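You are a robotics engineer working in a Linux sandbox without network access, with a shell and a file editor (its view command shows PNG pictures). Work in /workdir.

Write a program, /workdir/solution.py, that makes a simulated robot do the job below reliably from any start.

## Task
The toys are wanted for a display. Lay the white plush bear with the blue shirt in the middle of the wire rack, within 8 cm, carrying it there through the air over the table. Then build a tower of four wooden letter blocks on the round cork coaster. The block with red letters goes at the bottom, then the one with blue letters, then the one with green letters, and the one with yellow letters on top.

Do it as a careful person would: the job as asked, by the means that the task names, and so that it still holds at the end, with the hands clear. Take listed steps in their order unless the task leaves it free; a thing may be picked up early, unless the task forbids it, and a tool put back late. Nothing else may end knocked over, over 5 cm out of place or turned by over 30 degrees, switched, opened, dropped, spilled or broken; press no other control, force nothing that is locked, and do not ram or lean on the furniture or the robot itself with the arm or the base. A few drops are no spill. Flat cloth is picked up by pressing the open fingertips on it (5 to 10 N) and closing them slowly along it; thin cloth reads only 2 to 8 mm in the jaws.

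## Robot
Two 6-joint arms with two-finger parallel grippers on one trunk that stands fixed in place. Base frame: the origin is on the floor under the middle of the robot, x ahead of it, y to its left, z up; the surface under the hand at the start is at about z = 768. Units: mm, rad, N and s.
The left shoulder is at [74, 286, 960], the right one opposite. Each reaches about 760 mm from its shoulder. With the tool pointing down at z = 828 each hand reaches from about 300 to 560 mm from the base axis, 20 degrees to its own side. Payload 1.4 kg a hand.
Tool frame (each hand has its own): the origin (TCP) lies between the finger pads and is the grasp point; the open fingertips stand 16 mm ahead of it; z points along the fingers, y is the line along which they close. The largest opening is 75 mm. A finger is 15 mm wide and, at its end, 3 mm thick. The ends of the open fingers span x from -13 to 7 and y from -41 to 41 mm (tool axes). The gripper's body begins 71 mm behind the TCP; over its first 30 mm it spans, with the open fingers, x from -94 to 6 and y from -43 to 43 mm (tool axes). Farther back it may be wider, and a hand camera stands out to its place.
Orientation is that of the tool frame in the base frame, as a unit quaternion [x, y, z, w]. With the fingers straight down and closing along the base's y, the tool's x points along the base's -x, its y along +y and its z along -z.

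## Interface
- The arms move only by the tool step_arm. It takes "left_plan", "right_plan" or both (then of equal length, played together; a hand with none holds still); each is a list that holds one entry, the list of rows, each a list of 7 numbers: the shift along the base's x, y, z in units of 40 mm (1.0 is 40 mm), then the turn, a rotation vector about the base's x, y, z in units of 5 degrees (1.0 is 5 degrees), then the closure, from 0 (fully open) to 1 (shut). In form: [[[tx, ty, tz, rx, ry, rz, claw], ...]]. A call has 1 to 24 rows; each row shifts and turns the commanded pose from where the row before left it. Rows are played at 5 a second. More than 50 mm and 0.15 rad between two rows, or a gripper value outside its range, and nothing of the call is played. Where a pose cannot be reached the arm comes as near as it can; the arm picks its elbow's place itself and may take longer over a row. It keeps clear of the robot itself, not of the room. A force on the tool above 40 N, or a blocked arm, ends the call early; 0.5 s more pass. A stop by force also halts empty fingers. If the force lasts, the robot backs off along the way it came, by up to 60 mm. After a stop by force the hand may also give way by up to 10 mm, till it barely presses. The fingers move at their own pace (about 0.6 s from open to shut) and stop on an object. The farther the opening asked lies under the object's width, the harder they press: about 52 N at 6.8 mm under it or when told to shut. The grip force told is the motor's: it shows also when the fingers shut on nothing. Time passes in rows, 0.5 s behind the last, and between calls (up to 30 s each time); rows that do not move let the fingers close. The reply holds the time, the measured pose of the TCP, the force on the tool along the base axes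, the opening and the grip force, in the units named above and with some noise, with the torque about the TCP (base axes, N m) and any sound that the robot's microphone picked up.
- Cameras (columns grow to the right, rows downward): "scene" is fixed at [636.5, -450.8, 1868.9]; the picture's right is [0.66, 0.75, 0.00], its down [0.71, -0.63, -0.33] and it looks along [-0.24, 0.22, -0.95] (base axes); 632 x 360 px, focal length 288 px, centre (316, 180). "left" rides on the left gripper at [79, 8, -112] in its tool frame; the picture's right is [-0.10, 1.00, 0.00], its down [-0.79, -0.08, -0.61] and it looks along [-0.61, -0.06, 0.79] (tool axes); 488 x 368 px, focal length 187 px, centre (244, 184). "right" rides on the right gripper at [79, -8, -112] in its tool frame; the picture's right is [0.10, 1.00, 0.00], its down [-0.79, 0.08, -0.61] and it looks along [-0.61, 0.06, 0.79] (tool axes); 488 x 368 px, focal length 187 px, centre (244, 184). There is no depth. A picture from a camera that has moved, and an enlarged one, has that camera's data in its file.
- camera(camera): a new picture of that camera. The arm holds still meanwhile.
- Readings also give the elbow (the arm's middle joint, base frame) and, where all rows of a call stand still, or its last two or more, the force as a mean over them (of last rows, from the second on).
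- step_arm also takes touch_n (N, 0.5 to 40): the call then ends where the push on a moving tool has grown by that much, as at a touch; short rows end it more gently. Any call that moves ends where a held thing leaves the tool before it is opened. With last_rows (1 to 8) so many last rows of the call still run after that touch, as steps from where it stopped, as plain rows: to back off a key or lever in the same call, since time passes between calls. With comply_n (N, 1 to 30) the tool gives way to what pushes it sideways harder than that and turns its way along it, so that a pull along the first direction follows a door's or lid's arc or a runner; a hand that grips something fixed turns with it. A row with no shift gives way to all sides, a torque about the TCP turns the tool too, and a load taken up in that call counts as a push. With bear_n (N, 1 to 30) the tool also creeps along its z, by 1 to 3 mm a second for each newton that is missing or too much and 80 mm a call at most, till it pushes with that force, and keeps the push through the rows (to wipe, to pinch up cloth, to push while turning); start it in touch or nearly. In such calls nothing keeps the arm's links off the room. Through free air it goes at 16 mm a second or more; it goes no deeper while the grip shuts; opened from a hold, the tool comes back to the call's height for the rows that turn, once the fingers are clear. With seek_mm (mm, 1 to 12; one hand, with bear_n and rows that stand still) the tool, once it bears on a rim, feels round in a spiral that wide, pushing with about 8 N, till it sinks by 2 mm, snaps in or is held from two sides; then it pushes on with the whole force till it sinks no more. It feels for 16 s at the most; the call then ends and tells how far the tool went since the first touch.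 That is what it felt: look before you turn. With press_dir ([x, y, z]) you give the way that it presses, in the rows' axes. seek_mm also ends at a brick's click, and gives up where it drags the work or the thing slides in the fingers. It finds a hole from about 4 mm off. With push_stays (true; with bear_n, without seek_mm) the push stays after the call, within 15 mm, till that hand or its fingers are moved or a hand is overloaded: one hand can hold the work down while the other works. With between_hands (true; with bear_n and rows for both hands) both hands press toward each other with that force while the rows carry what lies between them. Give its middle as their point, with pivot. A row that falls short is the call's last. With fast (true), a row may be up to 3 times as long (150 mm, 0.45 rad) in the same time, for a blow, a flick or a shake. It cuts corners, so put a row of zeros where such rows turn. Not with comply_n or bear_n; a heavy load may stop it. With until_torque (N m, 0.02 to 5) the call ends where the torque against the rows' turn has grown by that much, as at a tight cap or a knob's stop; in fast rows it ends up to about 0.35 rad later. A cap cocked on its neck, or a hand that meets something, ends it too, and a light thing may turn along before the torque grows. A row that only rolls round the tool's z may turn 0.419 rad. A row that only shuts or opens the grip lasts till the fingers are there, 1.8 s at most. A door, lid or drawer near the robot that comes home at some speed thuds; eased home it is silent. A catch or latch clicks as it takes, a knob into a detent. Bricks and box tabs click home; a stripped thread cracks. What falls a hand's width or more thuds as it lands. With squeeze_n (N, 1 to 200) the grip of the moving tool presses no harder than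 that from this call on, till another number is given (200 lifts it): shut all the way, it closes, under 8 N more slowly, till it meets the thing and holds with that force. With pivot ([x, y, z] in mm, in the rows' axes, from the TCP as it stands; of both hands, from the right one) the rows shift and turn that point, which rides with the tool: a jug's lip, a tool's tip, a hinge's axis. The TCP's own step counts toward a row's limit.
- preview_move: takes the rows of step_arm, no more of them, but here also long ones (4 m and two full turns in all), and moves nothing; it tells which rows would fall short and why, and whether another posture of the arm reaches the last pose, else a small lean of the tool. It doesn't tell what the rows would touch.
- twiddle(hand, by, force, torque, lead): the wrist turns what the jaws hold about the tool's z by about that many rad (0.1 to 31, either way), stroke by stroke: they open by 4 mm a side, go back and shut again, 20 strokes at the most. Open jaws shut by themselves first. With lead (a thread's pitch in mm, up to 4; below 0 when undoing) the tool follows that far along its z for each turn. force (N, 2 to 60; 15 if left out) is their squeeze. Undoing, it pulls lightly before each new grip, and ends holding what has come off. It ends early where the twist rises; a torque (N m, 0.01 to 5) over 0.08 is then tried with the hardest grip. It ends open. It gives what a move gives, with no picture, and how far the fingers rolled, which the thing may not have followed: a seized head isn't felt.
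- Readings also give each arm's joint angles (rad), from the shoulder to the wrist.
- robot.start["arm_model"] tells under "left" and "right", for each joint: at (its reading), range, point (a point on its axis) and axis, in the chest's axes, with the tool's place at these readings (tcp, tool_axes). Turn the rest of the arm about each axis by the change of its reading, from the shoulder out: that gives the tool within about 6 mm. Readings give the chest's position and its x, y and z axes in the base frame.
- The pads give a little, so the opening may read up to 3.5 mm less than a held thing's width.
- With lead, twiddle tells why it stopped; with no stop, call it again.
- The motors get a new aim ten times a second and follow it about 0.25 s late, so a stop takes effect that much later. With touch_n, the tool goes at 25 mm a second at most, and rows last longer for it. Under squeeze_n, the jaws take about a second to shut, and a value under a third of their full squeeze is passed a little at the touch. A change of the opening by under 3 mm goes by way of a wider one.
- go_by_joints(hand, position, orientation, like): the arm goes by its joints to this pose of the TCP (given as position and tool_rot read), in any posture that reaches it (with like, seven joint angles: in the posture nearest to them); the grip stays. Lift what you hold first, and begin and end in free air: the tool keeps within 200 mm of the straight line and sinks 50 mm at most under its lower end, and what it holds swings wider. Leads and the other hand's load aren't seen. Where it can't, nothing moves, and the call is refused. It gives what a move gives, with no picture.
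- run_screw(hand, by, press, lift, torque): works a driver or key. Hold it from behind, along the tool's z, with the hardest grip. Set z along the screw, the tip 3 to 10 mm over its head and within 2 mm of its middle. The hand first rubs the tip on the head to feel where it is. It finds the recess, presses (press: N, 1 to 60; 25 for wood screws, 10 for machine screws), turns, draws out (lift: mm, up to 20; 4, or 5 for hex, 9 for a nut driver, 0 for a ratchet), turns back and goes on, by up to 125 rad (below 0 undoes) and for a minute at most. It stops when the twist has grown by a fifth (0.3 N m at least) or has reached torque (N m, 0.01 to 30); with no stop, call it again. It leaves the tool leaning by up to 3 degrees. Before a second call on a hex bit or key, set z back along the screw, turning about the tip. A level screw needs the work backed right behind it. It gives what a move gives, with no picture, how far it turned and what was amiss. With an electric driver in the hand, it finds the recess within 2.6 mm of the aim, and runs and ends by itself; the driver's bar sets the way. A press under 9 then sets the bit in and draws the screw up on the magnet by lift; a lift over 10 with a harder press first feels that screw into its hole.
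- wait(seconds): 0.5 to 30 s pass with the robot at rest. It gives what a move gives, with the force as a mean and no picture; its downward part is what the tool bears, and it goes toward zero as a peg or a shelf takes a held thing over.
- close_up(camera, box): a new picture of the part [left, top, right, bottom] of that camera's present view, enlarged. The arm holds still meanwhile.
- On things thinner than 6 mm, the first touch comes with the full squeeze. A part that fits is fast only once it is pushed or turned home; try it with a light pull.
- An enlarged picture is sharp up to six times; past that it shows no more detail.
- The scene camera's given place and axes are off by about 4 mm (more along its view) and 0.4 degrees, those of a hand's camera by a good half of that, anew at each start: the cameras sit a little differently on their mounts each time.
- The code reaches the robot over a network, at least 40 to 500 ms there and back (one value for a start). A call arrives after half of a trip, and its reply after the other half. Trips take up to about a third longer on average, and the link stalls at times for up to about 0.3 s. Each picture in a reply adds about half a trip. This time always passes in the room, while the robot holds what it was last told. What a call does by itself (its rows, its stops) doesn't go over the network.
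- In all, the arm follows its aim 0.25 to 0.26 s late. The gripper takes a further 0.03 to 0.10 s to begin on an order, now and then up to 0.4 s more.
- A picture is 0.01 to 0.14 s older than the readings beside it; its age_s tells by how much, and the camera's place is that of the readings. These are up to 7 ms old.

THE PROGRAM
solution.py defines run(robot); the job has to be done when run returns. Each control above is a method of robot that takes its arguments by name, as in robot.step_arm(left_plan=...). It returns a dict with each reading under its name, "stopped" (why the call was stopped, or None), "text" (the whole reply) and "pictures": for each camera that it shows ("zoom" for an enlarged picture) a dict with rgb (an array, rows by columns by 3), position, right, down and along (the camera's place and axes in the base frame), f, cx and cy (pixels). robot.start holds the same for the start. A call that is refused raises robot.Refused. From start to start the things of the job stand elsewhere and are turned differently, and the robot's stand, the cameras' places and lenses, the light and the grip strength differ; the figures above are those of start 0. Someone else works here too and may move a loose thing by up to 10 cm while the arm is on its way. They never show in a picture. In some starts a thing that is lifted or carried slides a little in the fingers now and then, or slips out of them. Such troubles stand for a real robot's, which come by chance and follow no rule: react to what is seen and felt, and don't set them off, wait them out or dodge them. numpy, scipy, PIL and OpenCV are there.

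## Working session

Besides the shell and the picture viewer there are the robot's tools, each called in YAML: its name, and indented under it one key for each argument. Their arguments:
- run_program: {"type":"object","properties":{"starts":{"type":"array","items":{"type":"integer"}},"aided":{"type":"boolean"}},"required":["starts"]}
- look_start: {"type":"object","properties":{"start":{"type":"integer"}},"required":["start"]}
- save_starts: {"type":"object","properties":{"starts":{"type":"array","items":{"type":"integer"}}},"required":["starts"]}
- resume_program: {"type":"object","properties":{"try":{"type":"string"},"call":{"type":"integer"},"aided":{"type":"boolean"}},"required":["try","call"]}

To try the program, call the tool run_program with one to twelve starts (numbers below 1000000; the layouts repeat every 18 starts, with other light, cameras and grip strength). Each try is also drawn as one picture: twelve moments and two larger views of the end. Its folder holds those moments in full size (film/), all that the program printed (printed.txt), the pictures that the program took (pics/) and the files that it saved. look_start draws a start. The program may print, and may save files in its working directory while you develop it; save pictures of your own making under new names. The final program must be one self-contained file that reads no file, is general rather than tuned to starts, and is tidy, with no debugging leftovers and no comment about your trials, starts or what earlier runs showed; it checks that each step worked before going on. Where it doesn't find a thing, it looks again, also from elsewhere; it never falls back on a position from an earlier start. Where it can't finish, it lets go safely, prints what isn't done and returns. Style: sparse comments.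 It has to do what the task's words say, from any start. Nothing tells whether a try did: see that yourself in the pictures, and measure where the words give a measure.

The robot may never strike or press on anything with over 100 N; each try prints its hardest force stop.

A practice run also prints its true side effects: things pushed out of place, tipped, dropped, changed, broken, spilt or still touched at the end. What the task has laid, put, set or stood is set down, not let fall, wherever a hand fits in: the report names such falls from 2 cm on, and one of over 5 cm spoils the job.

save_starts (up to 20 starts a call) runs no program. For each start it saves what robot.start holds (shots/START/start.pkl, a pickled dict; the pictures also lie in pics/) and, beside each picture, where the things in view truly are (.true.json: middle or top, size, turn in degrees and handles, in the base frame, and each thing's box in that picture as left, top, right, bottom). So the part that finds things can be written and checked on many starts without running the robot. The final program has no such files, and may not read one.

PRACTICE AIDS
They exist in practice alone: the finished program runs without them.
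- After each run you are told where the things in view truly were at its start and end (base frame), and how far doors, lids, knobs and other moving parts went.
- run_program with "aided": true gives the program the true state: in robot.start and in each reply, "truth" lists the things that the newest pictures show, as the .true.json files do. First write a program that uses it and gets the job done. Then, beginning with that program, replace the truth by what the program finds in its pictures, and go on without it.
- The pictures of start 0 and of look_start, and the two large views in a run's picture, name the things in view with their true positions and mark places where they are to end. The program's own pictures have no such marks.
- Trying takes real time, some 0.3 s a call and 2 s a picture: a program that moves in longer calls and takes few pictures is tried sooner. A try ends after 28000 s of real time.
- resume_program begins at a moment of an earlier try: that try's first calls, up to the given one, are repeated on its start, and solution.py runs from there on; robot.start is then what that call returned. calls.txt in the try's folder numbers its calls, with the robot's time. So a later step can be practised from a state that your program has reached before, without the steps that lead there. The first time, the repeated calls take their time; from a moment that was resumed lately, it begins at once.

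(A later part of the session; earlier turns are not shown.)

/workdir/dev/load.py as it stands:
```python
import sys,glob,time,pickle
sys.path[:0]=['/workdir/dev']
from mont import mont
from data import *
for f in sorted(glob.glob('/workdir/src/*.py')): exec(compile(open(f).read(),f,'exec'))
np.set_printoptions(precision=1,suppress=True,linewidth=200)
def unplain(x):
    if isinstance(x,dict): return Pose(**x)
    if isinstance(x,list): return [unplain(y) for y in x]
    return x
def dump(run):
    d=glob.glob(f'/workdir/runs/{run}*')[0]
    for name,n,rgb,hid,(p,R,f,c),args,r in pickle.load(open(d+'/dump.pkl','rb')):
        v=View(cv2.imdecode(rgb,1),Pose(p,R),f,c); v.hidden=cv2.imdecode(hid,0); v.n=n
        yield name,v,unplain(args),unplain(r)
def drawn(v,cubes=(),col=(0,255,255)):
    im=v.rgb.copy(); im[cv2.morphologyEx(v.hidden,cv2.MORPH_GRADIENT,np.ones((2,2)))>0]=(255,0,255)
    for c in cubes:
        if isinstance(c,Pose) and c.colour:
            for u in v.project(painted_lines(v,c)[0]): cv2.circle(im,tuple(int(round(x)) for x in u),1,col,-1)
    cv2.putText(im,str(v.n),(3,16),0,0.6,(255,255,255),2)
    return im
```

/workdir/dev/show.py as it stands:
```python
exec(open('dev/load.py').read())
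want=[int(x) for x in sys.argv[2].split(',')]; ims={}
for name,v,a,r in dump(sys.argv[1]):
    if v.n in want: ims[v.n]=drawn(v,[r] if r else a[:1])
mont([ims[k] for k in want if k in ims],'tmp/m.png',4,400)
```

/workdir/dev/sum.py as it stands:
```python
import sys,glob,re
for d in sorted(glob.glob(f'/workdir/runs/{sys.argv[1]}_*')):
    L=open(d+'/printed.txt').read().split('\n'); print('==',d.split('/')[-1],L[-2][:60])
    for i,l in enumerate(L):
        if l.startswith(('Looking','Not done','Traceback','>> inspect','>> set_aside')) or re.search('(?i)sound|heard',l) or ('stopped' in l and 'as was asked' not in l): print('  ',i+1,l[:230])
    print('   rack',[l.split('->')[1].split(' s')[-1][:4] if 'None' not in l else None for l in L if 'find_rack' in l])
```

run_program:
  starts: [37,38,39,40,41,42]

```text
start 37: the program ran to its end; ended at 329 s after 214 calls; force stops 0; side effects: none; picture: runs/010_start37/film.png
truly, at the start (base frame, mm): plush toy middle [387.0, -203.0, 797.0]; wire rack top [518.0, -499.0, 778.0], turned -172.0 degrees; letter block middle [391.0, 226.0, 785.0], turned -156.0 degrees; coaster top [369.0, -32.0, 774.0], turned -31.0 degrees; letter block middle [497.0, -93.0, 785.0], turned 8.0 degrees; letter block middle [506.0, 116.0, 785.0], turned 76.0 degrees; letter block middle [543.0, -9.0, 785.0], turned 163.0 degrees; coaster middle [369.0, -32.0, 771.0], turned -31.0 degrees
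truly, at the end (base frame, mm): plush toy middle [513.0, -493.0, 802.0]; wire rack top [518.0, -499.0, 778.0], turned -172.0 degrees; letter block middle [370.0, -34.0, 791.0], turned 133.0 degrees; coaster top [369.0, -32.0, 774.0], turned -31.0 degrees; letter block middle [372.0, -33.0, 825.0], turned -48.0 degrees; letter block middle [374.0, -34.0, 859.0], turned 42.0 degrees; letter block middle [378.0, -36.0, 893.0], turned 132.0 degrees
truly, parts that move: latch of network plug A turns from 0 (shut) to 4 (open) degrees: -0 at the start, -0 to -0 on the way, -0 at the end
 [ 1.  -2.1 -2.5] held <yellow [377.5 -32.8 908.7] yaw-47 tilt0.6 s1.00>
   #188 move t=288.7 left rows 5 at [374.9, -39.9, 905.2] w 33.0 F [1.4, -1.2, 2.0] 
   held view113 <yellow [375.5 -32.2 898.5] yaw-47 tilt0.4 s1.00> in tool [0.8 0.6 1.1]
   true_up d [1.3 1.7 0.9] [-0.4  0.2  0. ] s0.95 shift [ 2.   9.1 -3.6] twist [ 1.4 -2.3 -2.7] held <yellow [376.9 -30.3 899.4] yaw-47 tilt0.6 s1.00>
   #190 move t=290.8 left rows 4 at [376.9, -43.0, 901.1] w 33.0 F [1.4, -0.1, 2.4] 
   held view114 <yellow [379.1 -33.3 895.8] yaw-47 tilt0.8 s1.00> in tool [0.9 0.6 1.1]
   true_up d [ 0.1  0.7 -0.2] [-0.   0.4  0. ] s0.97 shift [ 2.3  9.8 -3.9] twist [ 1.7 -2.  -2.9] held <yellow [379.4 -32.6 895.5] yaw-47 tilt0.7 s1.00>
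   #192 move t=292.5 left rows 2 at [376.6, -45.4, 900.8] w 33.0 F [-0.4, 0.3, 2.4] 
   held view115 <yellow [379.3 -34.6 895.2] yaw-47 tilt1.0 s1.00> in tool [0.9 0.6 1. ]
   true_up d [-0.   1.4 -1.6] [0.2 0.4 0. ] s1.00 shift [ 2.6 11.1 -5.6] twist [ 1.9 -1.6 -3. ] held <yellow [379.6 -33.3 893.5] yaw-47 tilt0.6 s1.00>
   #194 move t=294.4 left rows 2 at [375.0, -45.1, 896.8] w 74.7 F [-1.1, 0.5, 0.3] 
   #195 move t=296.2 left rows 5 at [372.0, -41.1, 924.9] w 74.7 F [0.2, 0.6, -2.9] 
   seek_standing view116 <yellow [379.6 -33.3 893. ] yaw-47 tilt0.0 s0.00> 12 -> <yellow [379.6 -31.  894.5] yaw-47 tilt3.5 s1.00>
>> survey
   #197 move t=302.5 left rows 24 at [179.4, 533.7, 996.3] w 74.7 F [3.7, 5.9, 2.7] 
   #198 move t=304.7 left rows 7 at [64.4, 509.0, 1003.3] w 74.7 F [0.1, 3.2, 1.2] 
   find_rack view-1 (130, -900, 730, 400) -> < [ 524. -496.  778.] yaw6 tilt0.0 s0.28>
   find_bear view-1 (130, -900, 730, 400) -> < [ 520. -492.  798.] yaw-78 tilt0.0 s2.00>
   identify view127 < [381.6 -34.6 893. ] yaw40 tilt0.0 s0.42> ('red', 'blue', 'green', 'yellow') -> <yellow [383.9 -37.7 907.2] yaw42 tilt0.2 s0.75>
   identify view128 < [ 547.5 -551.2  785. ] yaw75 tilt0.0 s0.24> ('red', 'blue', 'green', 'yellow') -> None
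   identify view129 < [ 528.8 -513.8  785. ] yaw40 tilt0.0 s0.22> ('red', 'blue', 'green', 'yellow') -> None
   identify view130 < [378.4 -32.2 791. ] yaw40 tilt0.0 s0.21> ('red', 'blue', 'green', 'yellow') -> None
   identify view131 < [ 517.5 -565.   785. ] yaw45 tilt0.0 s0.19> ('red', 'blue', 'green', 'yellow') -> None
   identify view132 < [ 525.  -431.2  785. ] yaw70 tilt0.0 s0.18> ('red', 'blue', 'green', 'yellow') -> None
Done: the bear lies in the rack and the tower stands on the coaster.
real 754 s, cpu 78 s, 132 pictures

start 38: the program ran to its end; ended at 348 s after 244 calls; force stops 0; side effects: none; picture: runs/010_start38/film.png
truly, at the start (base frame, mm): plush toy middle [337.0, -203.0, 797.0]; wire rack top [453.0, -496.0, 778.0], turned -117.0 degrees; letter block middle [328.0, 166.0, 785.0], turned -42.0 degrees; coaster top [300.0, -45.0, 774.0], turned -169.0 degrees; letter block middle [431.0, -80.0, 785.0], turned 160.0 degrees; letter block middle [457.0, 224.0, 785.0], turned 42.0 degrees; letter block middle [485.0, 38.0, 785.0], turned -67.0 degrees; coaster middle [300.0, -45.0, 771.0], turned -169.0 degrees; wire rack middle [453.0, -496.0, 823.0], turned -118.0 degrees
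truly, at the end (base frame, mm): plush toy middle [447.0, -478.0, 803.0]; wire rack top [453.0, -496.0, 778.0], turned -117.0 degrees; letter block middle [301.0, -47.0, 791.0], turned -54.0 degrees; coaster top [300.0, -45.0, 774.0], turned -169.0 degrees; letter block middle [301.0, -47.0, 825.0], turned 126.0 degrees; letter block middle [302.0, -48.0, 859.0], turned 36.0 degrees; letter block middle [301.0, -47.0, 893.0], turned -54.0 degrees; wire rack middle [453.0, -496.0, 823.0], turned -118.0 degrees
0.6 -1.8  5.5] held <yellow [317.4 -46.7 920.2] yaw-54 tilt1.3 s0.99>
   #219 move t=310.9 left rows 3 at [297.9, -40.4, 915.1] w 32.9 F [0.0, 0.3, -1.1] 
   held view130 <yellow [314.9 -44.9 905.6] yaw-54 tilt0.3 s0.96> in tool [2.6 2.5 5.1]
   true_up d [ 0.4 -0.  -0.1] [-0.   0.1  0.1] s1.00 shift [16.2 -7.2 -4.4] twist [-0.5 -1.7  5.4] held <yellow [315.4 -44.9 905.5] yaw-53 tilt0.2 s0.96>
   #221 move t=312.8 left rows 4 at [297.8, -42.4, 911.4] w 32.9 F [1.6, -2.0, 1.2] 
   held view131 <yellow [314.9 -46.9 900.6] yaw-54 tilt0.5 s1.00> in tool [2.7 2.5 5.1]
   true_up d [0.3 0.4 0.4] [ 0.1 -0.1  0. ] s1.00 shift [16.4 -6.9 -4. ] twist [-0.6 -1.7  5.4] held <yellow [315.1 -46.6 901. ] yaw-54 tilt0.5 s1.00>
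   #223 move t=314.6 left rows 4 at [298.6, -42.9, 905.4] w 32.9 F [4.0, -5.3, 2.1] 
   held view132 <yellow [316.5 -47.1 894.9] yaw-54 tilt1.2 s1.00> in tool [2.2 2.5 5.5]
   true_up d [-0.7 -0.2  1.1] [0.  0.1 0. ] s1.00 shift [15.7 -7.1 -2.9] twist [-0.6 -1.7  5.3] held <yellow [315.8 -47.3 896. ] yaw-54 tilt1.1 s1.00>
   #225 move t=316.1 left rows 2 at [297.8, -41.0, 902.4] w 32.9 F [-2.7, 4.2, -0.4] 
   held view133 <yellow [314.8 -45.5 893.9] yaw-54 tilt0.3 s1.00> in tool [2.6 2.5 5.1]
   true_up d [-0.5 -0.1 -0.4] [ 0. -0.  0.] s1.00 shift [15.3 -7.3 -3.2] twist [-0.6 -1.7  5.3] held <yellow [314.4 -45.6 893.6] yaw-54 tilt0.3 s1.00>
   #227 move t=317.9 left rows 2 at [297.9, -41.1, 901.6] w 74.9 F [-3.8, 4.3, -1.0] 
   #228 move t=319.7 left rows 5 at [298.0, -39.4, 937.6] w 74.9 F [-4.8, 6.0, -2.8] 
   seek_standing view134 <yellow [314.4 -45.6 893. ] yaw-54 tilt0.0 s0.00> 12 -> <yellow [314.5 -44.9 894.8] yaw-54 tilt0.3 s1.00>
>> survey
   #230 move t=325.8 left rows 24 at [130.3, 542.8, 1000.6] w 74.9 F [1.2, 3.0, 0.4] 
   #231 move t=327.4 left rows 5 at [55.4, 529.5, 1002.3] w 74.9 F [-0.4, 1.8, 0.4] 
   find_rack view-1 (130, -900, 730, 400) -> < [ 466. -492.  778.] yaw62 tilt0.0 s0.29>
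   find_bear view-1 (130, -900, 730, 400) -> < [ 458. -476.  798.] yaw-24 tilt0.0 s1.97>
   identify view145 < [313.6 -47.9 893. ] yaw35 tilt0.0 s0.44> ('red', 'blue', 'green', 'yellow') -> <yellow [315.6 -50.  901.6] yaw36 tilt0.6 s0.75>
   identify view146 < [320.9 -54.1 791. ] yaw35 tilt0.0 s0.22> ('red', 'blue', 'green', 'yellow') -> None
   identify view147 < [ 471.2 -488.8  785. ] yaw20 tilt0.0 s0.21> ('red', 'blue', 'green', 'yellow') -> None
Done: the bear lies in the rack and the tower stands on the coaster.
real 815 s, cpu 87 s, 147 pictures

start 39: the program ran to its end; ended at 334 s after 212 calls; force stops 0; side effects: none; picture: runs/010_start39/film.png
truly, at the start (base frame, mm): plush toy middle [337.0, -253.0, 797.0]; wire rack top [399.0, -613.0, 778.0], turned 91.0 degrees; letter block middle [257.0, 33.0, 785.0], turned 51.0 degrees; coaster top [336.0, -115.0, 774.0], turned 2.0 degrees; letter block middle [481.0, -187.0, 785.0], turned -4.0 degrees; letter block middle [414.0, -25.0, 785.0], turned -2.0 degrees; letter block middle [492.0, -90.0, 785.0], turned -15.0 degrees; coaster middle [336.0, -115.0, 771.0], turned 2.0 degrees; wire rack middle [399.0, -613.0, 823.0], turned 90.0 degrees
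truly, at the end (base frame, mm): plush toy middle [411.0, -588.0, 803.0]; letter block middle [338.0, -114.0, 791.0], turned 34.0 degrees; coaster top [336.0, -115.0, 774.0], turned 2.0 degrees; letter block middle [339.0, -113.0, 859.0], turned 34.0 degrees; letter block middle [340.0, -113.0, 893.0], turned -56.0 degrees; wire rack middle [399.0, -613.0, 823.0], turned 90.0 degrees
3 tilt0.2 s0.92>
   #187 move t=295.8 right rows 4 at [342.0, -101.4, 912.7] w 33.4 F [0.3, 1.5, 1.3] 
   held view110 <yellow [ 347.9 -118.8  902.3] yaw33 tilt0.7 s0.94> in tool [1.2 3.4 3.7]
   true_up d [-0.1  0.2  0.3] [ 0.1 -0.   0.1] s1.00 shift [  6.5 -19.7  -6. ] twist [-1.4  4.1  1.9] held <yellow [ 347.8 -118.7  902.6] yaw34 tilt0.8 s0.94>
   #189 move t=297.6 right rows 3 at [341.6, -101.9, 909.3] w 33.4 F [-0.5, 0.7, 0.3] 
   held view111 <yellow [ 347.1 -119.   898.9] yaw34 tilt0.5 s0.97> in tool [1.3 3.4 3.7]
   true_up d [ 0.2 -0.4  0.5] [ 0.  -0.1 -0. ] s1.00 shift [  6.6 -20.1  -5.5] twist [-1.3  4.   1.9] held <yellow [ 347.3 -119.4  899.4] yaw34 tilt0.5 s0.97>
   #191 move t=299.4 right rows 3 at [340.3, -102.1, 902.7] w 33.4 F [0.5, 0.8, 3.2] 
   held view112 <yellow [ 346.2 -119.8  893.1] yaw34 tilt0.1 s0.99> in tool [1.3 3.4 3.6]
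   true_up d [ 0.1 -0.7  0.3] [ 0.1 -0.  -0.1] s1.00 shift [  6.7 -20.8  -5.2] twist [-1.4  4.   2. ] held <yellow [ 346.3 -120.5  893.4] yaw34 tilt0.1 s0.99>
   #193 move t=301.4 right rows 2 at [340.3, -102.0, 901.5] w 74.5 F [0.6, 0.5, 1.8] 
   #194 move t=303.2 right rows 5 at [338.3, -103.1, 936.0] w 74.5 F [-0.8, -0.9, -3.3] 
   seek_standing view113 <yellow [ 346.3 -120.5  893. ] yaw34 tilt0.0 s0.00> 12 -> <yellow [ 346.6 -120.6  894.3] yaw34 tilt0.3 s1.00>
>> survey
   #196 move t=309.4 right rows 24 at [65.0, -501.5, 1007.8] w 74.5 F [1.6, 0.7, -1.3] 
   #197 move t=310.5 right rows 2 at [65.0, -501.4, 1007.8] w 74.5 F [1.5, -1.3, 0.7] 
   find_rack view-1 (130, -900, 730, 400) -> < [ 406. -616.  778.] yaw90 tilt0.0 s0.26>
   find_bear view-1 (130, -900, 730, 400) -> < [ 422. -596.  798.] yaw-30 tilt0.0 s1.95>
   identify view123 < [ 348.  -118.8  893. ] yaw35 tilt0.0 s0.37> ('red', 'blue', 'green', 'yellow') -> <yellow [ 342.7 -121.2  924.6] yaw34 tilt0.4 s1.00>
   identify view124 < [ 470.  -648.8  785. ] yaw25 tilt0.0 s0.29> ('red', 'blue', 'green', 'yellow') -> None
   identify view125 < [ 420.  -577.5  785. ] yaw45 tilt0.0 s0.28> ('red', 'blue', 'green', 'yellow') -> None
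   identify view126 < [ 488.8 -616.2  785. ] yaw15 tilt0.0 s0.28> ('red', 'blue', 'green', 'yellow') -> None
   identify view127 < [ 400.  -607.5  785. ] yaw75 tilt0.0 s0.24> ('red', 'blue', 'green', 'yellow') -> None
   identify view128 < [ 446.2 -607.5  785. ] yaw80 tilt0.0 s0.18> ('red', 'blue', 'green', 'yellow') -> None
Done: the bear lies in the rack and the tower stands on the coaster.
real 788 s, cpu 83 s, 128 pictures

start 40: the program ran to its end; ended at 340 s after 195 calls; force stops 0; side effects: none; picture: runs/010_start40/film.png
truly, at the start (base frame, mm): plush toy middle [337.0, -253.0, 797.0]; wire rack top [399.0, -571.0, 778.0], turned 52.0 degrees; letter block middle [299.0, 99.0, 785.0], turned -127.0 degrees; coaster top [309.0, -63.0, 774.0], turned -143.0 degrees; letter block middle [493.0, -183.0, 785.0], turned 144.0 degrees; letter block middle [395.0, 64.0, 785.0], turned 127.0 degrees; letter block middle [486.0, -77.0, 785.0], turned 61.0 degrees; coaster middle [309.0, -63.0, 771.0], turned -143.0 degrees; wire rack middle [399.0, -571.0, 823.0], turned 51.0 degrees
truly, at the end (base frame, mm): plush toy middle [392.0, -552.0, 803.0]; letter block middle [309.0, -64.0, 791.0], turned -145.0 degrees; coaster top [309.0, -63.0, 774.0], turned -143.0 degrees; letter block middle [309.0, -62.0, 825.0], turned 125.0 degrees; letter block middle [311.0, -61.0, 859.0], turned 125.0 degrees; letter block middle [313.0, -60.0, 893.0], turned 35.0 degrees; wire rack middle [399.0, -571.0, 823.0], turned 51.0 degrees
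3  0.5 -3.2] held <yellow [314.4 -52.8 900. ] yaw35 tilt0.3 s1.00>
   #170 move t=298.3 right rows 4 at [310.5, -52.7, 901.5] w 33.1 F [-2.4, -1.2, 2.2] 
   held view96 <yellow [313.1 -54.5 893.4] yaw35 tilt0.1 s1.00> in tool [ 3.1 -0.1  7.4]
   true_up d [0.1 0.1 0.6] [-0.   0.  -0.1] s1.00 shift [ 2.9 -1.2  0.4] twist [ 2.3  0.5 -3.2] held <yellow [313.2 -54.4 894.1] yaw35 tilt0.1 s1.00>
   #172 move t=300.0 right rows 1 at [310.6, -52.6, 901.5] w 33.1 F [-1.3, -0.8, 3.1] 
   held view97 <yellow [313.3 -54.4 894. ] yaw35 tilt0.0 s1.00> in tool [ 3.  -0.1  7.5]
   true_up d [-0.1  0.   0.1] [ 0.  -0.  -0.1] s1.00 shift [ 2.8 -1.2  0.4] twist [ 2.3  0.5 -3.1] held <yellow [313.2 -54.4 894. ] yaw35 tilt0.1 s1.00>
   #174 move t=301.8 right rows 1 at [310.7, -52.6, 901.4] w 33.1 F [2.4, 2.7, 5.3] 
   held view98 <yellow [313.3 -54.5 893.9] yaw35 tilt0.1 s1.00> in tool [ 3.1 -0.1  7.4]
   true_up d [-0.2 -0.   0.4] [-0.1 -0.1 -0.1] s1.00 shift [ 2.5 -1.2  0.8] twist [ 2.4  0.5 -3. ] held <yellow [313.1 -54.5 894.3] yaw35 tilt0.1 s1.00>
   #176 move t=303.9 right rows 2 at [309.1, -54.2, 896.2] w 75.2 F [-1.4, 0.0, 1.1] 
   #177 move t=305.8 right rows 5 at [307.6, -55.7, 930.8] w 75.2 F [-2.3, -2.2, -2.7] 
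   seek_standing view99 <yellow [313.1 -54.5 893. ] yaw35 tilt0.0 s0.00> 12 -> <yellow [313.5 -54.2 896.1] yaw35 tilt0.4 s1.00>
>> survey
   #179 move t=312.4 right rows 24 at [67.1, -522.5, 997.1] w 75.2 F [0.0, -3.7, 0.2] 
   #180 move t=313.7 right rows 2 at [66.8, -522.2, 996.8] w 75.2 F [0.0, -2.5, 0.7] 
   find_rack view-1 (130, -900, 730, 400) -> < [ 406. -562.  778.] yaw52 tilt0.0 s0.26>
   find_bear view-1 (130, -900, 730, 400) -> < [ 394. -542.  798.] yaw-30 tilt0.0 s1.90>
   identify view109 < [315.7 -52.6 893. ] yaw30 tilt0.0 s0.36> ('red', 'blue', 'green', 'yellow') -> <yellow [323.5 -57.8 914.7] yaw35 tilt0.3 s0.94>
   identify view110 < [ 345. -525.  785.] yaw60 tilt0.0 s0.32> ('red', 'blue', 'green', 'yellow') -> None
   identify view111 < [ 403.8 -557.5  785. ] yaw0 tilt0.0 s0.20> ('red', 'blue', 'green', 'yellow') -> None
   identify view112 < [298.5 -53.7 791. ] yaw40 tilt0.0 s0.17> ('red', 'blue', 'green', 'yellow') -> None
   identify view113 < [ 470.  -571.2  785. ] yaw40 tilt0.0 s0.17> ('red', 'blue', 'green', 'yellow') -> None
   identify view114 < [317.2 -66.2 791. ] yaw50 tilt0.0 s0.16> ('red', 'blue', 'green', 'yellow') -> None
Done: the bear lies in the rack and the tower stands on the coaster.
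real 746 s, cpu 78 s, 114 pictures

start 41: the program ran to its end; ended at 395 s after 321 calls; force stops 0; side effects: none; picture: runs/010_start41/film.png
truly, at the start (base frame, mm): plush toy middle [287.0, -203.0, 797.0]; wire rack top [407.0, -500.0, 778.0], turned -40.0 degrees; letter block middle [208.0, 109.0, 785.0], turned 27.0 degrees; coaster top [243.0, -34.0, 774.0], turned -146.0 degrees; letter block middle [361.0, -63.0, 785.0], turned 1.0 degrees; letter block middle [341.0, 204.0, 785.0], turned 123.0 degrees; letter block middle [389.0, 27.0, 785.0], turned 140.0 degrees; coaster middle [243.0, -34.0, 771.0], turned -146.0 degrees; wire rack middle [407.0, -500.0, 823.0], turned -42.0 degrees; network plug A middle [711.0, -57.0, 774.0], turned 110.0 degrees
truly, at the end (base frame, mm): plush toy middle [408.0, -472.0, 804.0]; letter block middle [208.0, 109.0, 785.0], turned 27.0 degrees; coaster top [243.0, -34.0, 774.0], turned -146.0 degrees; letter block middle [361.0, -63.0, 785.0], turned 1.0 degrees; letter block middle [341.0, 204.0, 785.0], turned 123.0 degrees; letter block middle [389.0, 27.0, 785.0], turned 140.0 degrees; coaster middle [243.0, -34.0, 771.0], turned -146.0 degrees; wire rack middle [407.0, -500.0, 823.0], turned -42.0 degrees
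truly, parts that move: latch of network plug A turns from 0 (shut) to 4 (open) degrees: -0 at the start, -0 to -0 on the way, -0 at the end
tilt0.1 s1.00>
   true_up d [ 0.8 -0.1 -0.1] [ 0.1 -0.1 -0.3] s1.00 shift [  6.8  -5.9 -19.3] twist [ 1.8  4.5 -2.9] tool < [311.8  -2.4 997.9] yaw-131 tilt34.5 s0.00>
   identify view232 < [208.2 112.6 785. ] yaw25 tilt0.0 s0.62> ('red', 'blue', 'green', 'yellow') -> <red [208.  115.5 782.2] yaw26 tilt0.1 s1.00>
   identify view233 < [579.5 267.6 785. ] yaw65 tilt0.0 s0.17> ('red', 'blue', 'green', 'yellow') -> None
>> stack
   << plan <red [208.3 113.  785. ] yaw26 tilt0.0 s1.00> [<red [208.3 113.  785. ] yaw26 tilt0.0 s1.00>, <red [208.3 113.  785. ] yaw116 tilt0.0 s1.00>, <red [208.3 113.  785. ] yaw-154 tilt0.0 s1.00>, <red [208.3 113.  785. ] yaw-64 tilt0.0 s1.00>] [< [238.9 -28.8 791. ] yaw-61 tilt0.0 s0.00>, < [238.9 -28.8 791. ] yaw29 tilt0.0 s0.00>, < [238.9 -28.8 791. ] yaw119 tilt0.0 s0.00>, < [238.9 -28.8 791. ] yaw-151 tilt0.0 s0.00>] -> (left, Stance(0.1 < [208.3 113.  791. ] yaw116 tilt14.3 s0.00> w75))
>> take_block left <red [208.3 113.  785. ] yaw26 tilt0.0 s1.00> Stance(0.1 < [208.3 113.  791. ] yaw116 tilt14.3 s0.00> w75)
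   #314 move t=382.3 left rows 2 at [193.8, 47.8, 1099.6] w 74.9 F [0.5, -0.6, 1.2] 
   #315 move t=383.9 left rows 24 at [214.3, 48.3, 1100.6] w 74.9 F [0.3, 0.4, -1.5]  left hand out of reach, approached as far as the arm can: row 4 (row 4: the arm would meet the other arm; short by 19.0 mm and 0.087 rad)
   #316 move t=384.8 left rows 7 at [213.7, 47.7, 1100.6] w 74.9 F [-1.2, 2.5, -2.9]  left hand out of reach, approached as far as the arm can: row 1 (row 1: the arm would meet the other arm; short by 21.0 mm and 0.087 rad)
   seek_standing view234 <red [208.3 113.  785. ] yaw-64 tilt0.0 s1.00> 50 -> None
Looking again: the red block is not where it was.
   #318 move t=386.2 left rows 24 at [215.3, 47.3, 1116.4] w 74.9 F [-2.6, 3.7, -4.8]  left hand out of reach, approached as far as the arm can: row 1 (row 1: joint 4 at its end (1 is at the shoulder); short by 9.0 mm and 0.0 rad)
   #319 move t=387.2 left rows 9 at [199.1, 57.8, 1118.8] w 74.9 F [2.3, -2.4, 2.1]  left hand out of reach, approached as far as the arm can: row 2 (row 2: joint 4 at its end (1 is at the shoulder); short by 20.0 mm and 0.087 rad)
   #320 move t=392.9 right rows 24 at [131.8, -526.3, 1017.5] w 75.0 F [2.4, -3.3, 0.9] 
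   #321 move t=394.6 right rows 5 at [63.5, -515.3, 1019.2] w 75.0 F [1.1, -2.1, 1.1] 
Not done: stack the red block, stack the blue block, stack the green block, stack the yellow block.
real 929 s, cpu 138 s, 234 pictures

start 42: the program ran to its end; ended at 345 s after 206 calls; force stops 0; side effects: none; picture: runs/010_start42/film.png
truly, at the start (base frame, mm): plush toy middle [337.0, -203.0, 797.0]; wire rack top [451.0, -509.0, 778.0], turned 60.0 degrees; letter block middle [290.0, 107.0, 785.0], turned -36.0 degrees; coaster top [287.0, -37.0, 774.0], turned 65.0 degrees; letter block middle [463.0, -111.0, 785.0], turned 142.0 degrees; letter block middle [333.0, 175.0, 785.0], turned 151.0 degrees; letter block middle [445.0, -18.0, 785.0], turned 62.0 degrees; coaster middle [287.0, -37.0, 771.0], turned 65.0 degrees; wire rack middle [451.0, -509.0, 823.0], turned 59.0 degrees
truly, at the end (base frame, mm): plush toy middle [452.0, -492.0, 803.0]; wire rack top [451.0, -509.0, 778.0], turned 60.0 degrees; letter block middle [288.0, -37.0, 791.0], turned -56.0 degrees; coaster top [287.0, -37.0, 774.0], turned 65.0 degrees; letter block middle [289.0, -37.0, 825.0], turned -146.0 degrees; letter block middle [289.0, -37.0, 859.0], turned 124.0 degrees; letter block middle [290.0, -38.0, 893.0], turned 34.0 degrees; wire rack middle [451.0, -509.0, 823.0], turned 59.0 degrees
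2  -1.5] twist [-2.6 -3.2  2.6] held <yellow [286.7 -38.3 900.7] yaw-56 tilt0.4 s1.00>
   #182 move t=302.9 left rows 4 at [291.0, -23.6, 898.7] w 33.1 F [-0.8, 2.3, 1.1] 
   held view106 <yellow [286.5 -39.2 896.6] yaw-57 tilt0.5 s1.00> in tool [-1.9 -3.   0.9]
   true_up d [0.4 0.7 0.9] [-0.  0.  0.] s1.00 shift [ -3.2 -11.6  -0.6] twist [-2.6 -3.2  2.6] held <yellow [286.9 -38.5 897.5] yaw-57 tilt0.5 s1.00>
   #184 move t=305.0 left rows 3 at [290.4, -24.3, 895.9] w 33.1 F [-0.2, -1.0, 1.5] 
   held view107 <yellow [286.2 -39.4 894.7] yaw-56 tilt0.6 s0.88> in tool [-2. -3.  1.]
   true_up d [ 0.7  0.4 -0.3] [-0.   0.1  0.1] s1.00 shift [ -2.5 -11.2  -0.8] twist [-2.5 -3.2  2.5] held <yellow [286.9 -39.  894.4] yaw-56 tilt0.6 s0.88>
   #186 move t=306.7 left rows 1 at [290.5, -24.1, 894.8] w 33.1 F [-3.5, 5.0, 1.1] 
   held view108 <yellow [286.5 -38.4 893.5] yaw-56 tilt0.2 s1.00> in tool [-1.7 -3.   0.7]
   true_up d [ 0.  -0.1  0.5] [0.1 0.  0.1] s1.00 shift [ -2.5 -11.3  -0.4] twist [-2.6 -3.   2.4] held <yellow [286.6 -38.6 894. ] yaw-56 tilt0.2 s1.00>
   #188 move t=308.8 left rows 2 at [290.3, -23.7, 893.3] w 74.5 F [-0.9, 3.7, 1.0] 
   #189 move t=310.6 left rows 5 at [289.7, -22.4, 926.6] w 74.5 F [-1.2, 0.8, -2.2] 
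   seek_standing view109 <yellow [286.6 -38.6 893. ] yaw-56 tilt0.0 s0.00> 12 -> <yellow [287.2 -38.7 895.6] yaw-56 tilt0.2 s1.00>
>> survey
   #191 move t=317.1 left rows 24 at [174.5, 535.4, 994.1] w 74.5 F [2.0, 0.4, -0.3] 
   #192 move t=319.1 left rows 6 at [73.3, 531.7, 999.4] w 74.5 F [0.9, 1.9, 1.1] 
   find_rack view-1 (130, -900, 730, 400) -> < [ 450. -500.  778.] yaw58 tilt0.0 s0.27>
   find_bear view-1 (130, -900, 730, 400) -> < [ 446. -492.  798.] yaw-30 tilt0.0 s1.79>
   identify view119 < [228.8 -67.5 785. ] yaw35 tilt0.0 s0.38> ('red', 'blue', 'green', 'yellow') -> <yellow [259.2 -51.5 822.8] yaw29 tilt5.7 s0.57>
   identify view120 < [287.9 -39.9 893. ] yaw35 tilt0.0 s0.33> ('red', 'blue', 'green', 'yellow') -> <yellow [290.6 -38.1 895.8] yaw34 tilt0.5 s1.00>
   identify view121 < [285.7 -36.5 791. ] yaw30 tilt0.0 s0.32> ('red', 'blue', 'green', 'yellow') -> None
   identify view122 < [262.1 -48.9 791. ] yaw45 tilt0.0 s0.29> ('red', 'blue', 'green', 'yellow') -> <blue [243.3 -59.6 765.5] yaw34 tilt3.6 s0.65>
   identify view123 < [ 487.5 -478.8  785. ] yaw40 tilt0.0 s0.20> ('red', 'blue', 'green', 'yellow') -> None
Done: the bear lies in the rack and the tower stands on the coaster.
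real 751 s, cpu 76 s, 123 pictures
```

```bash
cd /workdir && python3 dev/sum.py 010 | cut -c1-200; grep -n -A22 ">> survey" runs/010_start41/printed.txt | sed -n '1,16p;25,60p' | cut -c1-190
```

```text
== 010_start37 real 754 s, cpu 78 s, 132 pictures
   rack ['0.37', '0.21', '0.21', '0.28']
== 010_start38 real 815 s, cpu 87 s, 147 pictures
   81 Looking again: could not line up with the red block.
   rack ['0.42', '0.23', '0.21', '0.29']
== 010_start39 real 788 s, cpu 83 s, 128 pictures
   110 Looking again: the blue block has moved.
   rack ['0.35', '0.17', '0.19', '0.26']
== 010_start40 real 746 s, cpu 78 s, 114 pictures
   rack ['0.34', '0.18', '0.13', '0.26']
== 010_start41 real 929 s, cpu 138 s, 234 pictures
   81 Looking again: could not line up with the red block.
   124 Looking again: could not line up with the red block.
   134 >> inspect < [ 435.  -406.2  785. ] yaw45 tilt0.0 s0.29> ['red', 'green']
   143 >> inspect < [ 316.2 -411.2  785. ] yaw40 tilt0.0 s0.25> ['red', 'green']
   152 Looking again: the red block was not where it seemed to be.
   165 >> inspect < [ 477.5 -468.8  785. ] yaw40 tilt0.0 s0.28> ['red', 'green']
   174 Looking again: the red block was not where it seemed to be.
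   214 Looking again: the red block is not where it was.
   230 >> inspect < [ 110.  -753.8  785. ] yaw30 tilt0.0 s0.34> ['red']
   237 Looking again: the red block was not where it seemed to be.
   279 Looking again: the red block is not where it was.
   284 Not done: stack the red block, stack the blue block, stack the green block, stack the yellow block.
   rack ['0.32', '0.15', None]
== 010_start42 real 751 s, cpu 76 s, 123 pictures
   rack ['0.34', '0.33', '0.27', '0.27']
1:>> survey
2-   #1 move t=5.6 left rows 24 at [71.1, 521.5, 998.6] w 74.9 F [-0.6, 2.1, 2.0] 
3-   #2 move t=10.8 right rows 22 at [71.3, -522.0, 1000.7] w 74.9 F [1.3, -4.2, 2.2] 
4-   find_rack view-1 (130, -900, 730, 400) -> < [ 400. -494.  778.] yaw138 tilt0.0 s0.32>
5-   find_bear view-1 (130, -900, 730, 400) -> < [ 282. -194.  798.] yaw54 tilt0.0 s1.96>
6-   find_coaster view-1 (130, -900, 730, 400) -> < [240. -30. 774.] yaw0 tilt0.0 s0.72>
7-   identify view11 < [205. 115. 785.] yaw20 tilt0.0 s0.54> ('red', 'blue', 'green', 'yellow') -> <red [203.9 113.1 793. ] yaw26 tilt0.3 s1.00>
8-   identify view12 < [337.5 210.  785. ] yaw35 tilt0.0 s0.48> ('red', 'blue', 'green', 'yellow') -> <green [336.1 207.2 792.8] yaw33 tilt0.5 s0.96>
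9-   identify view13 < [357.5 -57.5 785. ] yaw0 tilt0.0 s0.43> ('red', 'blue', 'green', 'yellow') -> <blue [354.5 -58.4 796.8] yaw0 tilt0.3 s0.99>
10-   identify view14 < [385.   32.5 785. ] yaw50 tilt0.0 s0.38> ('red', 'blue', 'green', 'yellow') -> <yellow [379.7  29.7 806.4] yaw50 tilt0.6 s0.86>
11-   identify view15 < [ 297.5 -183.8  785. ] yaw0 tilt0.0 s0.23> ('red', 'blue', 'green', 'yellow') -> None
12-   identify view16 < [ 142.5 -810.   785. ] yaw60 tilt0.0 s0.22> ('red', 'blue', 'green', 'yellow') -> None
13->> lay_bear
14-   << plan < [ 282. -194.  798.] yaw54 tilt0.0 s1.96> [< [ 282. -194.  798.] yaw54 tilt0.0 s1.96>] [48] -> (right, Stance(9.0 < [ 279.1 -198.   798. ] yaw-126 tilt5.7 s0.00> w75))
15->> take_bear right < [-5.  0.  0.] yaw180 tilt5.7 s0.00>
16-   #19 move t=46.7 right rows 2 at [70.8, -520.8, 1000.1] w 74.9 F [0.6, -2.5, 0.3] 
40:>> survey
41-   #42 move t=93.3 right rows 23 at [75.1, -520.5, 1005.4] w 75.0 F [0.6, -1.9, 1.1] 
42-   find_coaster view-1 (130, -420, 670, 400) -> < [240. -30. 774.] yaw0 tilt0.0 s0.72>
43-   identify view34 < [205. 115. 785.] yaw20 tilt0.0 s0.53> ('red', 'blue', 'green', 'yellow') -> <red [203.9 113.1 792.9] yaw26 tilt0.2 s1.00>
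44-   identify view35 < [337.5 210.  785. ] yaw35 tilt0.0 s0.52> ('red', 'blue', 'green', 'yellow') -> <green [336.  207.1 793.2] yaw33 tilt0.5 s0.96>
45-   identify view36 < [357.5 -57.5 785. ] yaw0 tilt0.0 s0.41> ('red', 'blue', 'green', 'yellow') -> <blue [354.4 -58.4 797.1] yaw0 tilt0.2 s0.99>
46-   identify view37 < [386.2  32.5 785. ] yaw50 tilt0.0 s0.38> ('red', 'blue', 'green', 'yellow') -> <yellow [380.6  30.  804.1] yaw50 tilt0.6 s0.76>
47-   identify view38 < [ 435.  -406.2  785. ] yaw45 tilt0.0 s0.28> ('red', 'blue', 'green', 'yellow') -> None
48-   identify view39 < [ 316.2 -411.2  785. ] yaw40 tilt0.0 s0.26> ('red', 'blue', 'green', 'yellow') -> None
49->> stack
50-   << plan <red [204.7 114.5 785. ] yaw26 tilt0.0 s1.00> [<red [204.7 114.5 785. ] yaw26 tilt0.0 s1.00>, <red [204.7 114.5 785. ] yaw116 tilt0.0 s1.00>, <red [204.7 114.5 785. ] yaw-154 t
51->> take_block left <red [204.7 114.5 785. ] yaw26 tilt0.0 s1.00> Stance(0.1 < [204.7 114.5 791. ] yaw116 tilt14.3 s0.00> w75)
52-   #56 move t=101.8 left rows 2 at [70.7, 519.9, 997.9] w 74.9 F [0.7, 0.4, 0.6] 
53-   #57 move t=107.6 left rows 24 at [272.2, 194.6, 898.6] w 74.9 F [2.1, -0.6, 0.2] 
54-   #58 move t=109.7 left rows 7 at [205.8, 113.7, 874.9] w 74.9 F [0.6, -0.3, 2.4] 
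55-   seek_standing view40 <red [204.7 114.5 785. ] yaw-64 tilt0.0 s1.00> 50 -> <red [205.8 111.1 785.1] yaw-64 tilt2.5 s1.00>
56-   true_up d [-1.1  3.5 -0.1] [-0.  -2.5 -0.2] s1.00 shift [-5.   3.5 -0.1] twist [-2.1 -1.2  0.7] tool < [201.  117.  874.4] yaw116 tilt16.1 s0.00>
57-   #60 move t=111.6 left rows 5 at [206.8, 112.3, 857.5] w 74.9 F [-0.8, 1.6, 1.9]  left hand out of reach, approached as far as the arm can: row 3 (row 3: the arm would meet the robot's 
58-   seek_standing view41 <red [204.7 114.5 785. ] yaw-64 tilt0.0 s1.00> 8 -> <red [204.8 114.6 784.6] yaw-64 tilt0.1 s1.00>
59-   true_up d [-0.1 -0.   0.4] [ 0.  -0.1 -0.1] s1.00 shift [-5.2  3.5  0.3] twist [-2.2 -1.2  0.9] tool < [201.8 115.8 857.6] yaw115 tilt15.1 s0.00>
60-   #62 move t=112.8 left rows 3 at [206.8, 112.4, 857.5] w 74.9 F [-0.8, -0.1, 1.1]  left hand out of reach, approached as far as the arm can: row 1 (row 1: the arm would meet the robot's
61-   seek_standing view42 <red [204.7 114.5 785. ] yaw-64 tilt0.0 s1.00> 8 -> <red [204.7 114.4 784.9] yaw-64 tilt0.1 s1.00>
62-   true_up d [-0.   0.1  0.1] [ 0.  -0.1  0. ] s1.00 shift [-5.4  3.6  0.4] twist [-2.3 -1.2  0.9] tool < [201.6 115.8 857.7] yaw115 tilt15.1 s0.00>
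--
82:>> survey
83-   #76 move t=123.1 left rows 24 at [207.0, 113.7, 1083.7] w 74.9 F [-0.8, 3.0, -2.8]  left hand out of reach, approached as far as the arm can: row 10 (row 10: joint 4 at its end (1 is a
84-   #77 move t=124.2 left rows 17 at [201.1, 135.9, 1081.9] w 74.9 F [0.2, -1.3, 1.4]  left hand out of reach, approached as far as the arm can: row 2 (row 2: joint 4 at its end (1 is at t
85-   find_coaster view-1 (130, -420, 670, 400) -> < [240. -30. 774.] yaw0 tilt0.0 s0.72>
86-   identify view56 < [203.8 113.8 785. ] yaw25 tilt0.0 s0.50> ('red', 'blue', 'green', 'yellow') -> <red [203.8 113.2 792.6] yaw26 tilt0.3 s0.72>
87-   identify view57 < [357.5 -57.5 785. ] yaw0 tilt0.0 s0.41> ('red', 'blue', 'green', 'yellow') -> <blue [354.4 -58.4 797.2] yaw1 tilt0.3 s1.00>
88-   identify view58 < [386.2  32.5 785. ] yaw50 tilt0.0 s0.38> ('red', 'blue', 'green', 'yellow') -> <yellow [379.9  29.8 806. ] yaw50 tilt0.2 s0.78>
89-   identify view59 < [ 435.  -406.2  785. ] yaw45 tilt0.0 s0.29> ('red', 'blue', 'green', 'yellow') -> None
90-   identify view60 < [ 316.2 -411.2  785. ] yaw40 tilt0.0 s0.25> ('red', 'blue', 'green', 'yellow') -> None
91-   identify view61 < [166.2 386.2 785. ] yaw60 tilt0.0 s0.20> ('red', 'blue', 'green', 'yellow') -> None
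92->> stack
93-   << plan <red [204.7 114.5 785. ] yaw26 tilt0.0 s1.00> [<red [204.7 114.5 785. ] yaw26 tilt0.0 s1.00>, <red [204.7 114.5 785. ] yaw116 tilt0.0 s1.00>, <red [204.7 114.5 785. ] yaw-154 t
```

View /workdir/runs/010_start41/film.png

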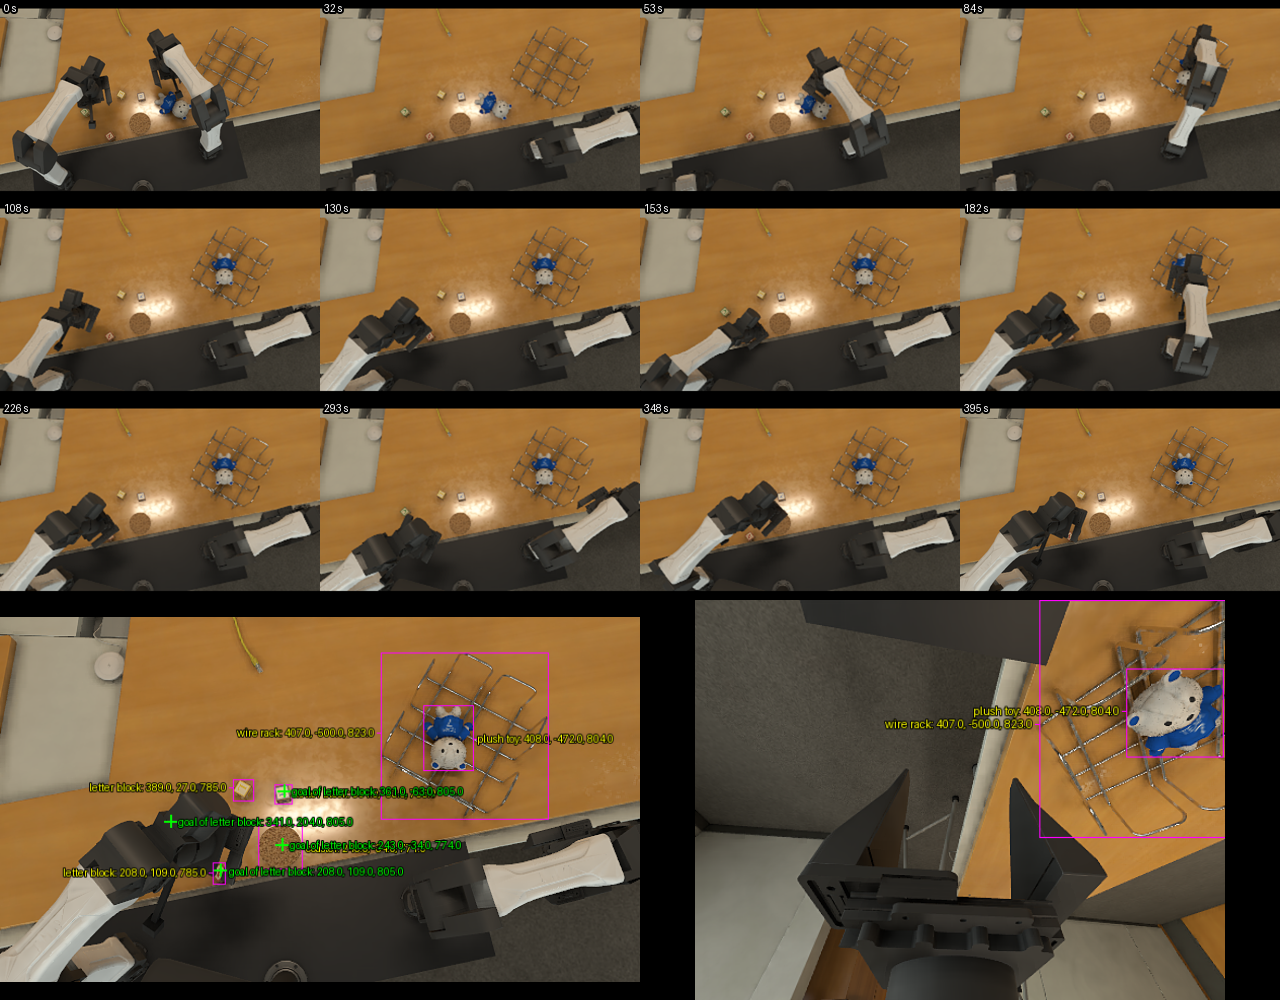

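```bash
cd /workdir && grep -h "out of reach" runs/010_start41/printed.txt | head -3 | cut -c1-330; grep -n "out of reach" runs/010_start3[789]/printed.txt runs/010_start4[02]/printed.txt | cut -c1-330 | head; sed -n '50,81p' runs/010_start38/printed.txt | grep -v seek_st | cut -c1-170 | head -14; grep -ih "robot's" -r start0/*.txt 2>/dev/null | head -3; ls start0 start0/pics; tail -n +1 runs/010_start41/calls.txt | sed -n 60,62p | cut -c1-300
```

```text
   #60 move t=111.6 left rows 5 at [206.8, 112.3, 857.5] w 74.9 F [-0.8, 1.6, 1.9]  left hand out of reach, approached as far as the arm can: row 3 (row 3: the arm would meet the robot's body; short by 7.0 mm and 0.0 rad)
   #62 move t=112.8 left rows 3 at [206.8, 112.4, 857.5] w 74.9 F [-0.8, -0.1, 1.1]  left hand out of reach, approached as far as the arm can: row 1 (row 1: the arm would meet the robot's body; short by 8.0 mm and 0.017 rad)
   #64 move t=114.0 left rows 3 at [206.8, 112.4, 857.4] w 74.9 F [-0.7, 0.4, 1.1]  left hand out of reach, approached as far as the arm can: row 1 (row 1: the arm would meet the robot's body; short by 9.0 mm and 0.017 rad)
   << plan <red [342.  165.5 785. ] yaw48 tilt0.0 s1.00> [<red [342.  165.5 785. ] yaw48 tilt0.0 s1.00>, <red [342.  165.5 785. ] yaw138 tilt0.0 s1.00>, <red [342.  165.5
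>> take_block right <red [342.  165.5 785. ] yaw48 tilt0.0 s1.00> Stance(0.1 < [342.  165.5 791. ] yaw-132 tilt14.3 s0.00> w75)
   #57 move t=101.9 right rows 2 at [51.4, -513.6, 1006.0] w 75.2 F [0.0, -3.2, 1.2] 
   #58 move t=107.8 right rows 24 at [509.2, -134.5, 959.3] w 75.2 F [2.6, 1.3, 1.2] 
   #59 move t=111.9 right rows 17 at [324.8, 179.1, 892.3] w 75.2 F [-4.9, -9.4, -0.4] 
   true_up d [ 16.1 -27.3 -11.8] [-3.8 -2.9  0.4] s1.00 shift [ 31.5 -30.3 -16.3] twist [ 1.5  5.5 -4.7] tool < [356.3 149.9 873.7] yaw-130 tilt16.2 s0.00>
   #61 move t=114.3 right rows 5 at [312.5, 190.2, 841.8] w 75.2 F [4.0, 6.2, 1.8] 
   true_up d [ 1.2 -2.3  0.1] [-1.   0.1 -0.6] s1.00 shift [ 32.6 -32.  -16.1] twist [ 2.2  6.2 -4.2] tool < [345.1 158.7 825.4] yaw-132 tilt12.1 s0.00>
   #63 move t=115.7 right rows 2 at [305.7, 190.2, 830.9] w 75.2 F [7.3, 13.9, 0.0] 
   true_up d [ 5.8 10.4  7.4] [11.2 -8.9  0.5] s0.81 shift [ 32.3 -29.2  -8.5] twist [ 0.7 -8.1 -4.6] tool < [338.6 163.3 823.9] yaw-132 tilt26.5 s0.00>
   #65 move t=117.2 right rows 1 at [307.1, 197.3, 849.9] w 75.2 F [5.1, 11.2, 0.4] 
   true_up d [-6.9 -3.6 -4.4] [-0.9  2.1  1.7] s0.56 shift [ 27.3 -32.2 -12.5] twist [-0.7 -5.9 -5.6] tool < [334.8 165.9 837.9] yaw-131 tilt27.4 s0.00>
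   #67 move t=118.8 right rows 1 at [313.6, 196.7, 846.0] w 75.2 F [-0.3, -1.1, 0.5] 
   true_up d [-0.9 -1.1 -3.7] [-0.6 -1.2 -1.2] s0.78 shift [ 25.5 -32.8 -16.3] twist [ 0.9 -6.3 -5.1] tool < [339.2 165.1 831.1] yaw-133 tilt28.3 s0.00>
start0:
pics

start0/pics:
000_left.json
000_left.png
000_right.json
000_right.png
000_scene.json
000_scene.png
60 111.6 s step_arm
61 111.8 s close_up
62 112.8 s step_arm
```

```bash
cd /workdir && sed -n '55,81p' runs/010_start38/printed.txt | grep seek_st | cut -c1-170; python3 dev/show.py 010_start38 $(sed -n '55,81p' runs/010_start38/printed.txt | grep -o "view[0-9]*" | head -4 | tr -d view | paste -sd,)
```

```text
   seek_standing view40 <red [342.  165.5 785. ] yaw48 tilt0.0 s1.00> 50 -> <red [325.9 192.8 796.8] yaw48 tilt4.8 s1.00>
   seek_standing view41 <red [342.  165.5 785. ] yaw48 tilt0.0 s1.00> 8 -> <red [340.8 167.8 784.9] yaw49 tilt1.0 s1.00>
   seek_standing view42 <red [342.  165.5 785. ] yaw48 tilt0.0 s1.00> 8 -> <red [336.2 155.1 777.6] yaw48 tilt14.3 s0.81>
   seek_standing view43 <red [342.  165.5 785. ] yaw48 tilt0.0 s1.00> 8 -> <red [348.9 169.1 789.4] yaw47 tilt2.3 s0.56>
   seek_standing view44 <red [342.  165.5 785. ] yaw48 tilt0.0 s1.00> 8 -> <red [342.9 166.6 788.7] yaw49 tilt1.3 s0.78>
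   seek_standing view45 <red [342.  165.5 785. ] yaw48 tilt0.0 s1.00> 8 -> <red [344.6 168.7 782.2] yaw48 tilt0.1 s0.69>
   seek_standing view46 <red [342.  165.5 785. ] yaw48 tilt0.0 s1.00> 8 -> <red [339.7 163.6 786.2] yaw48 tilt0.2 s0.75>
   seek_standing view47 <red [342.  165.5 785. ] yaw48 tilt0.0 s1.00> 8 -> <red [339.7 163.3 787.4] yaw49 tilt0.2 s0.76>
   seek_standing view48 <red [342.  165.5 785. ] yaw48 tilt0.0 s1.00> 8 -> <red [345.1 168.  784.4] yaw48 tilt0.2 s0.74>
```

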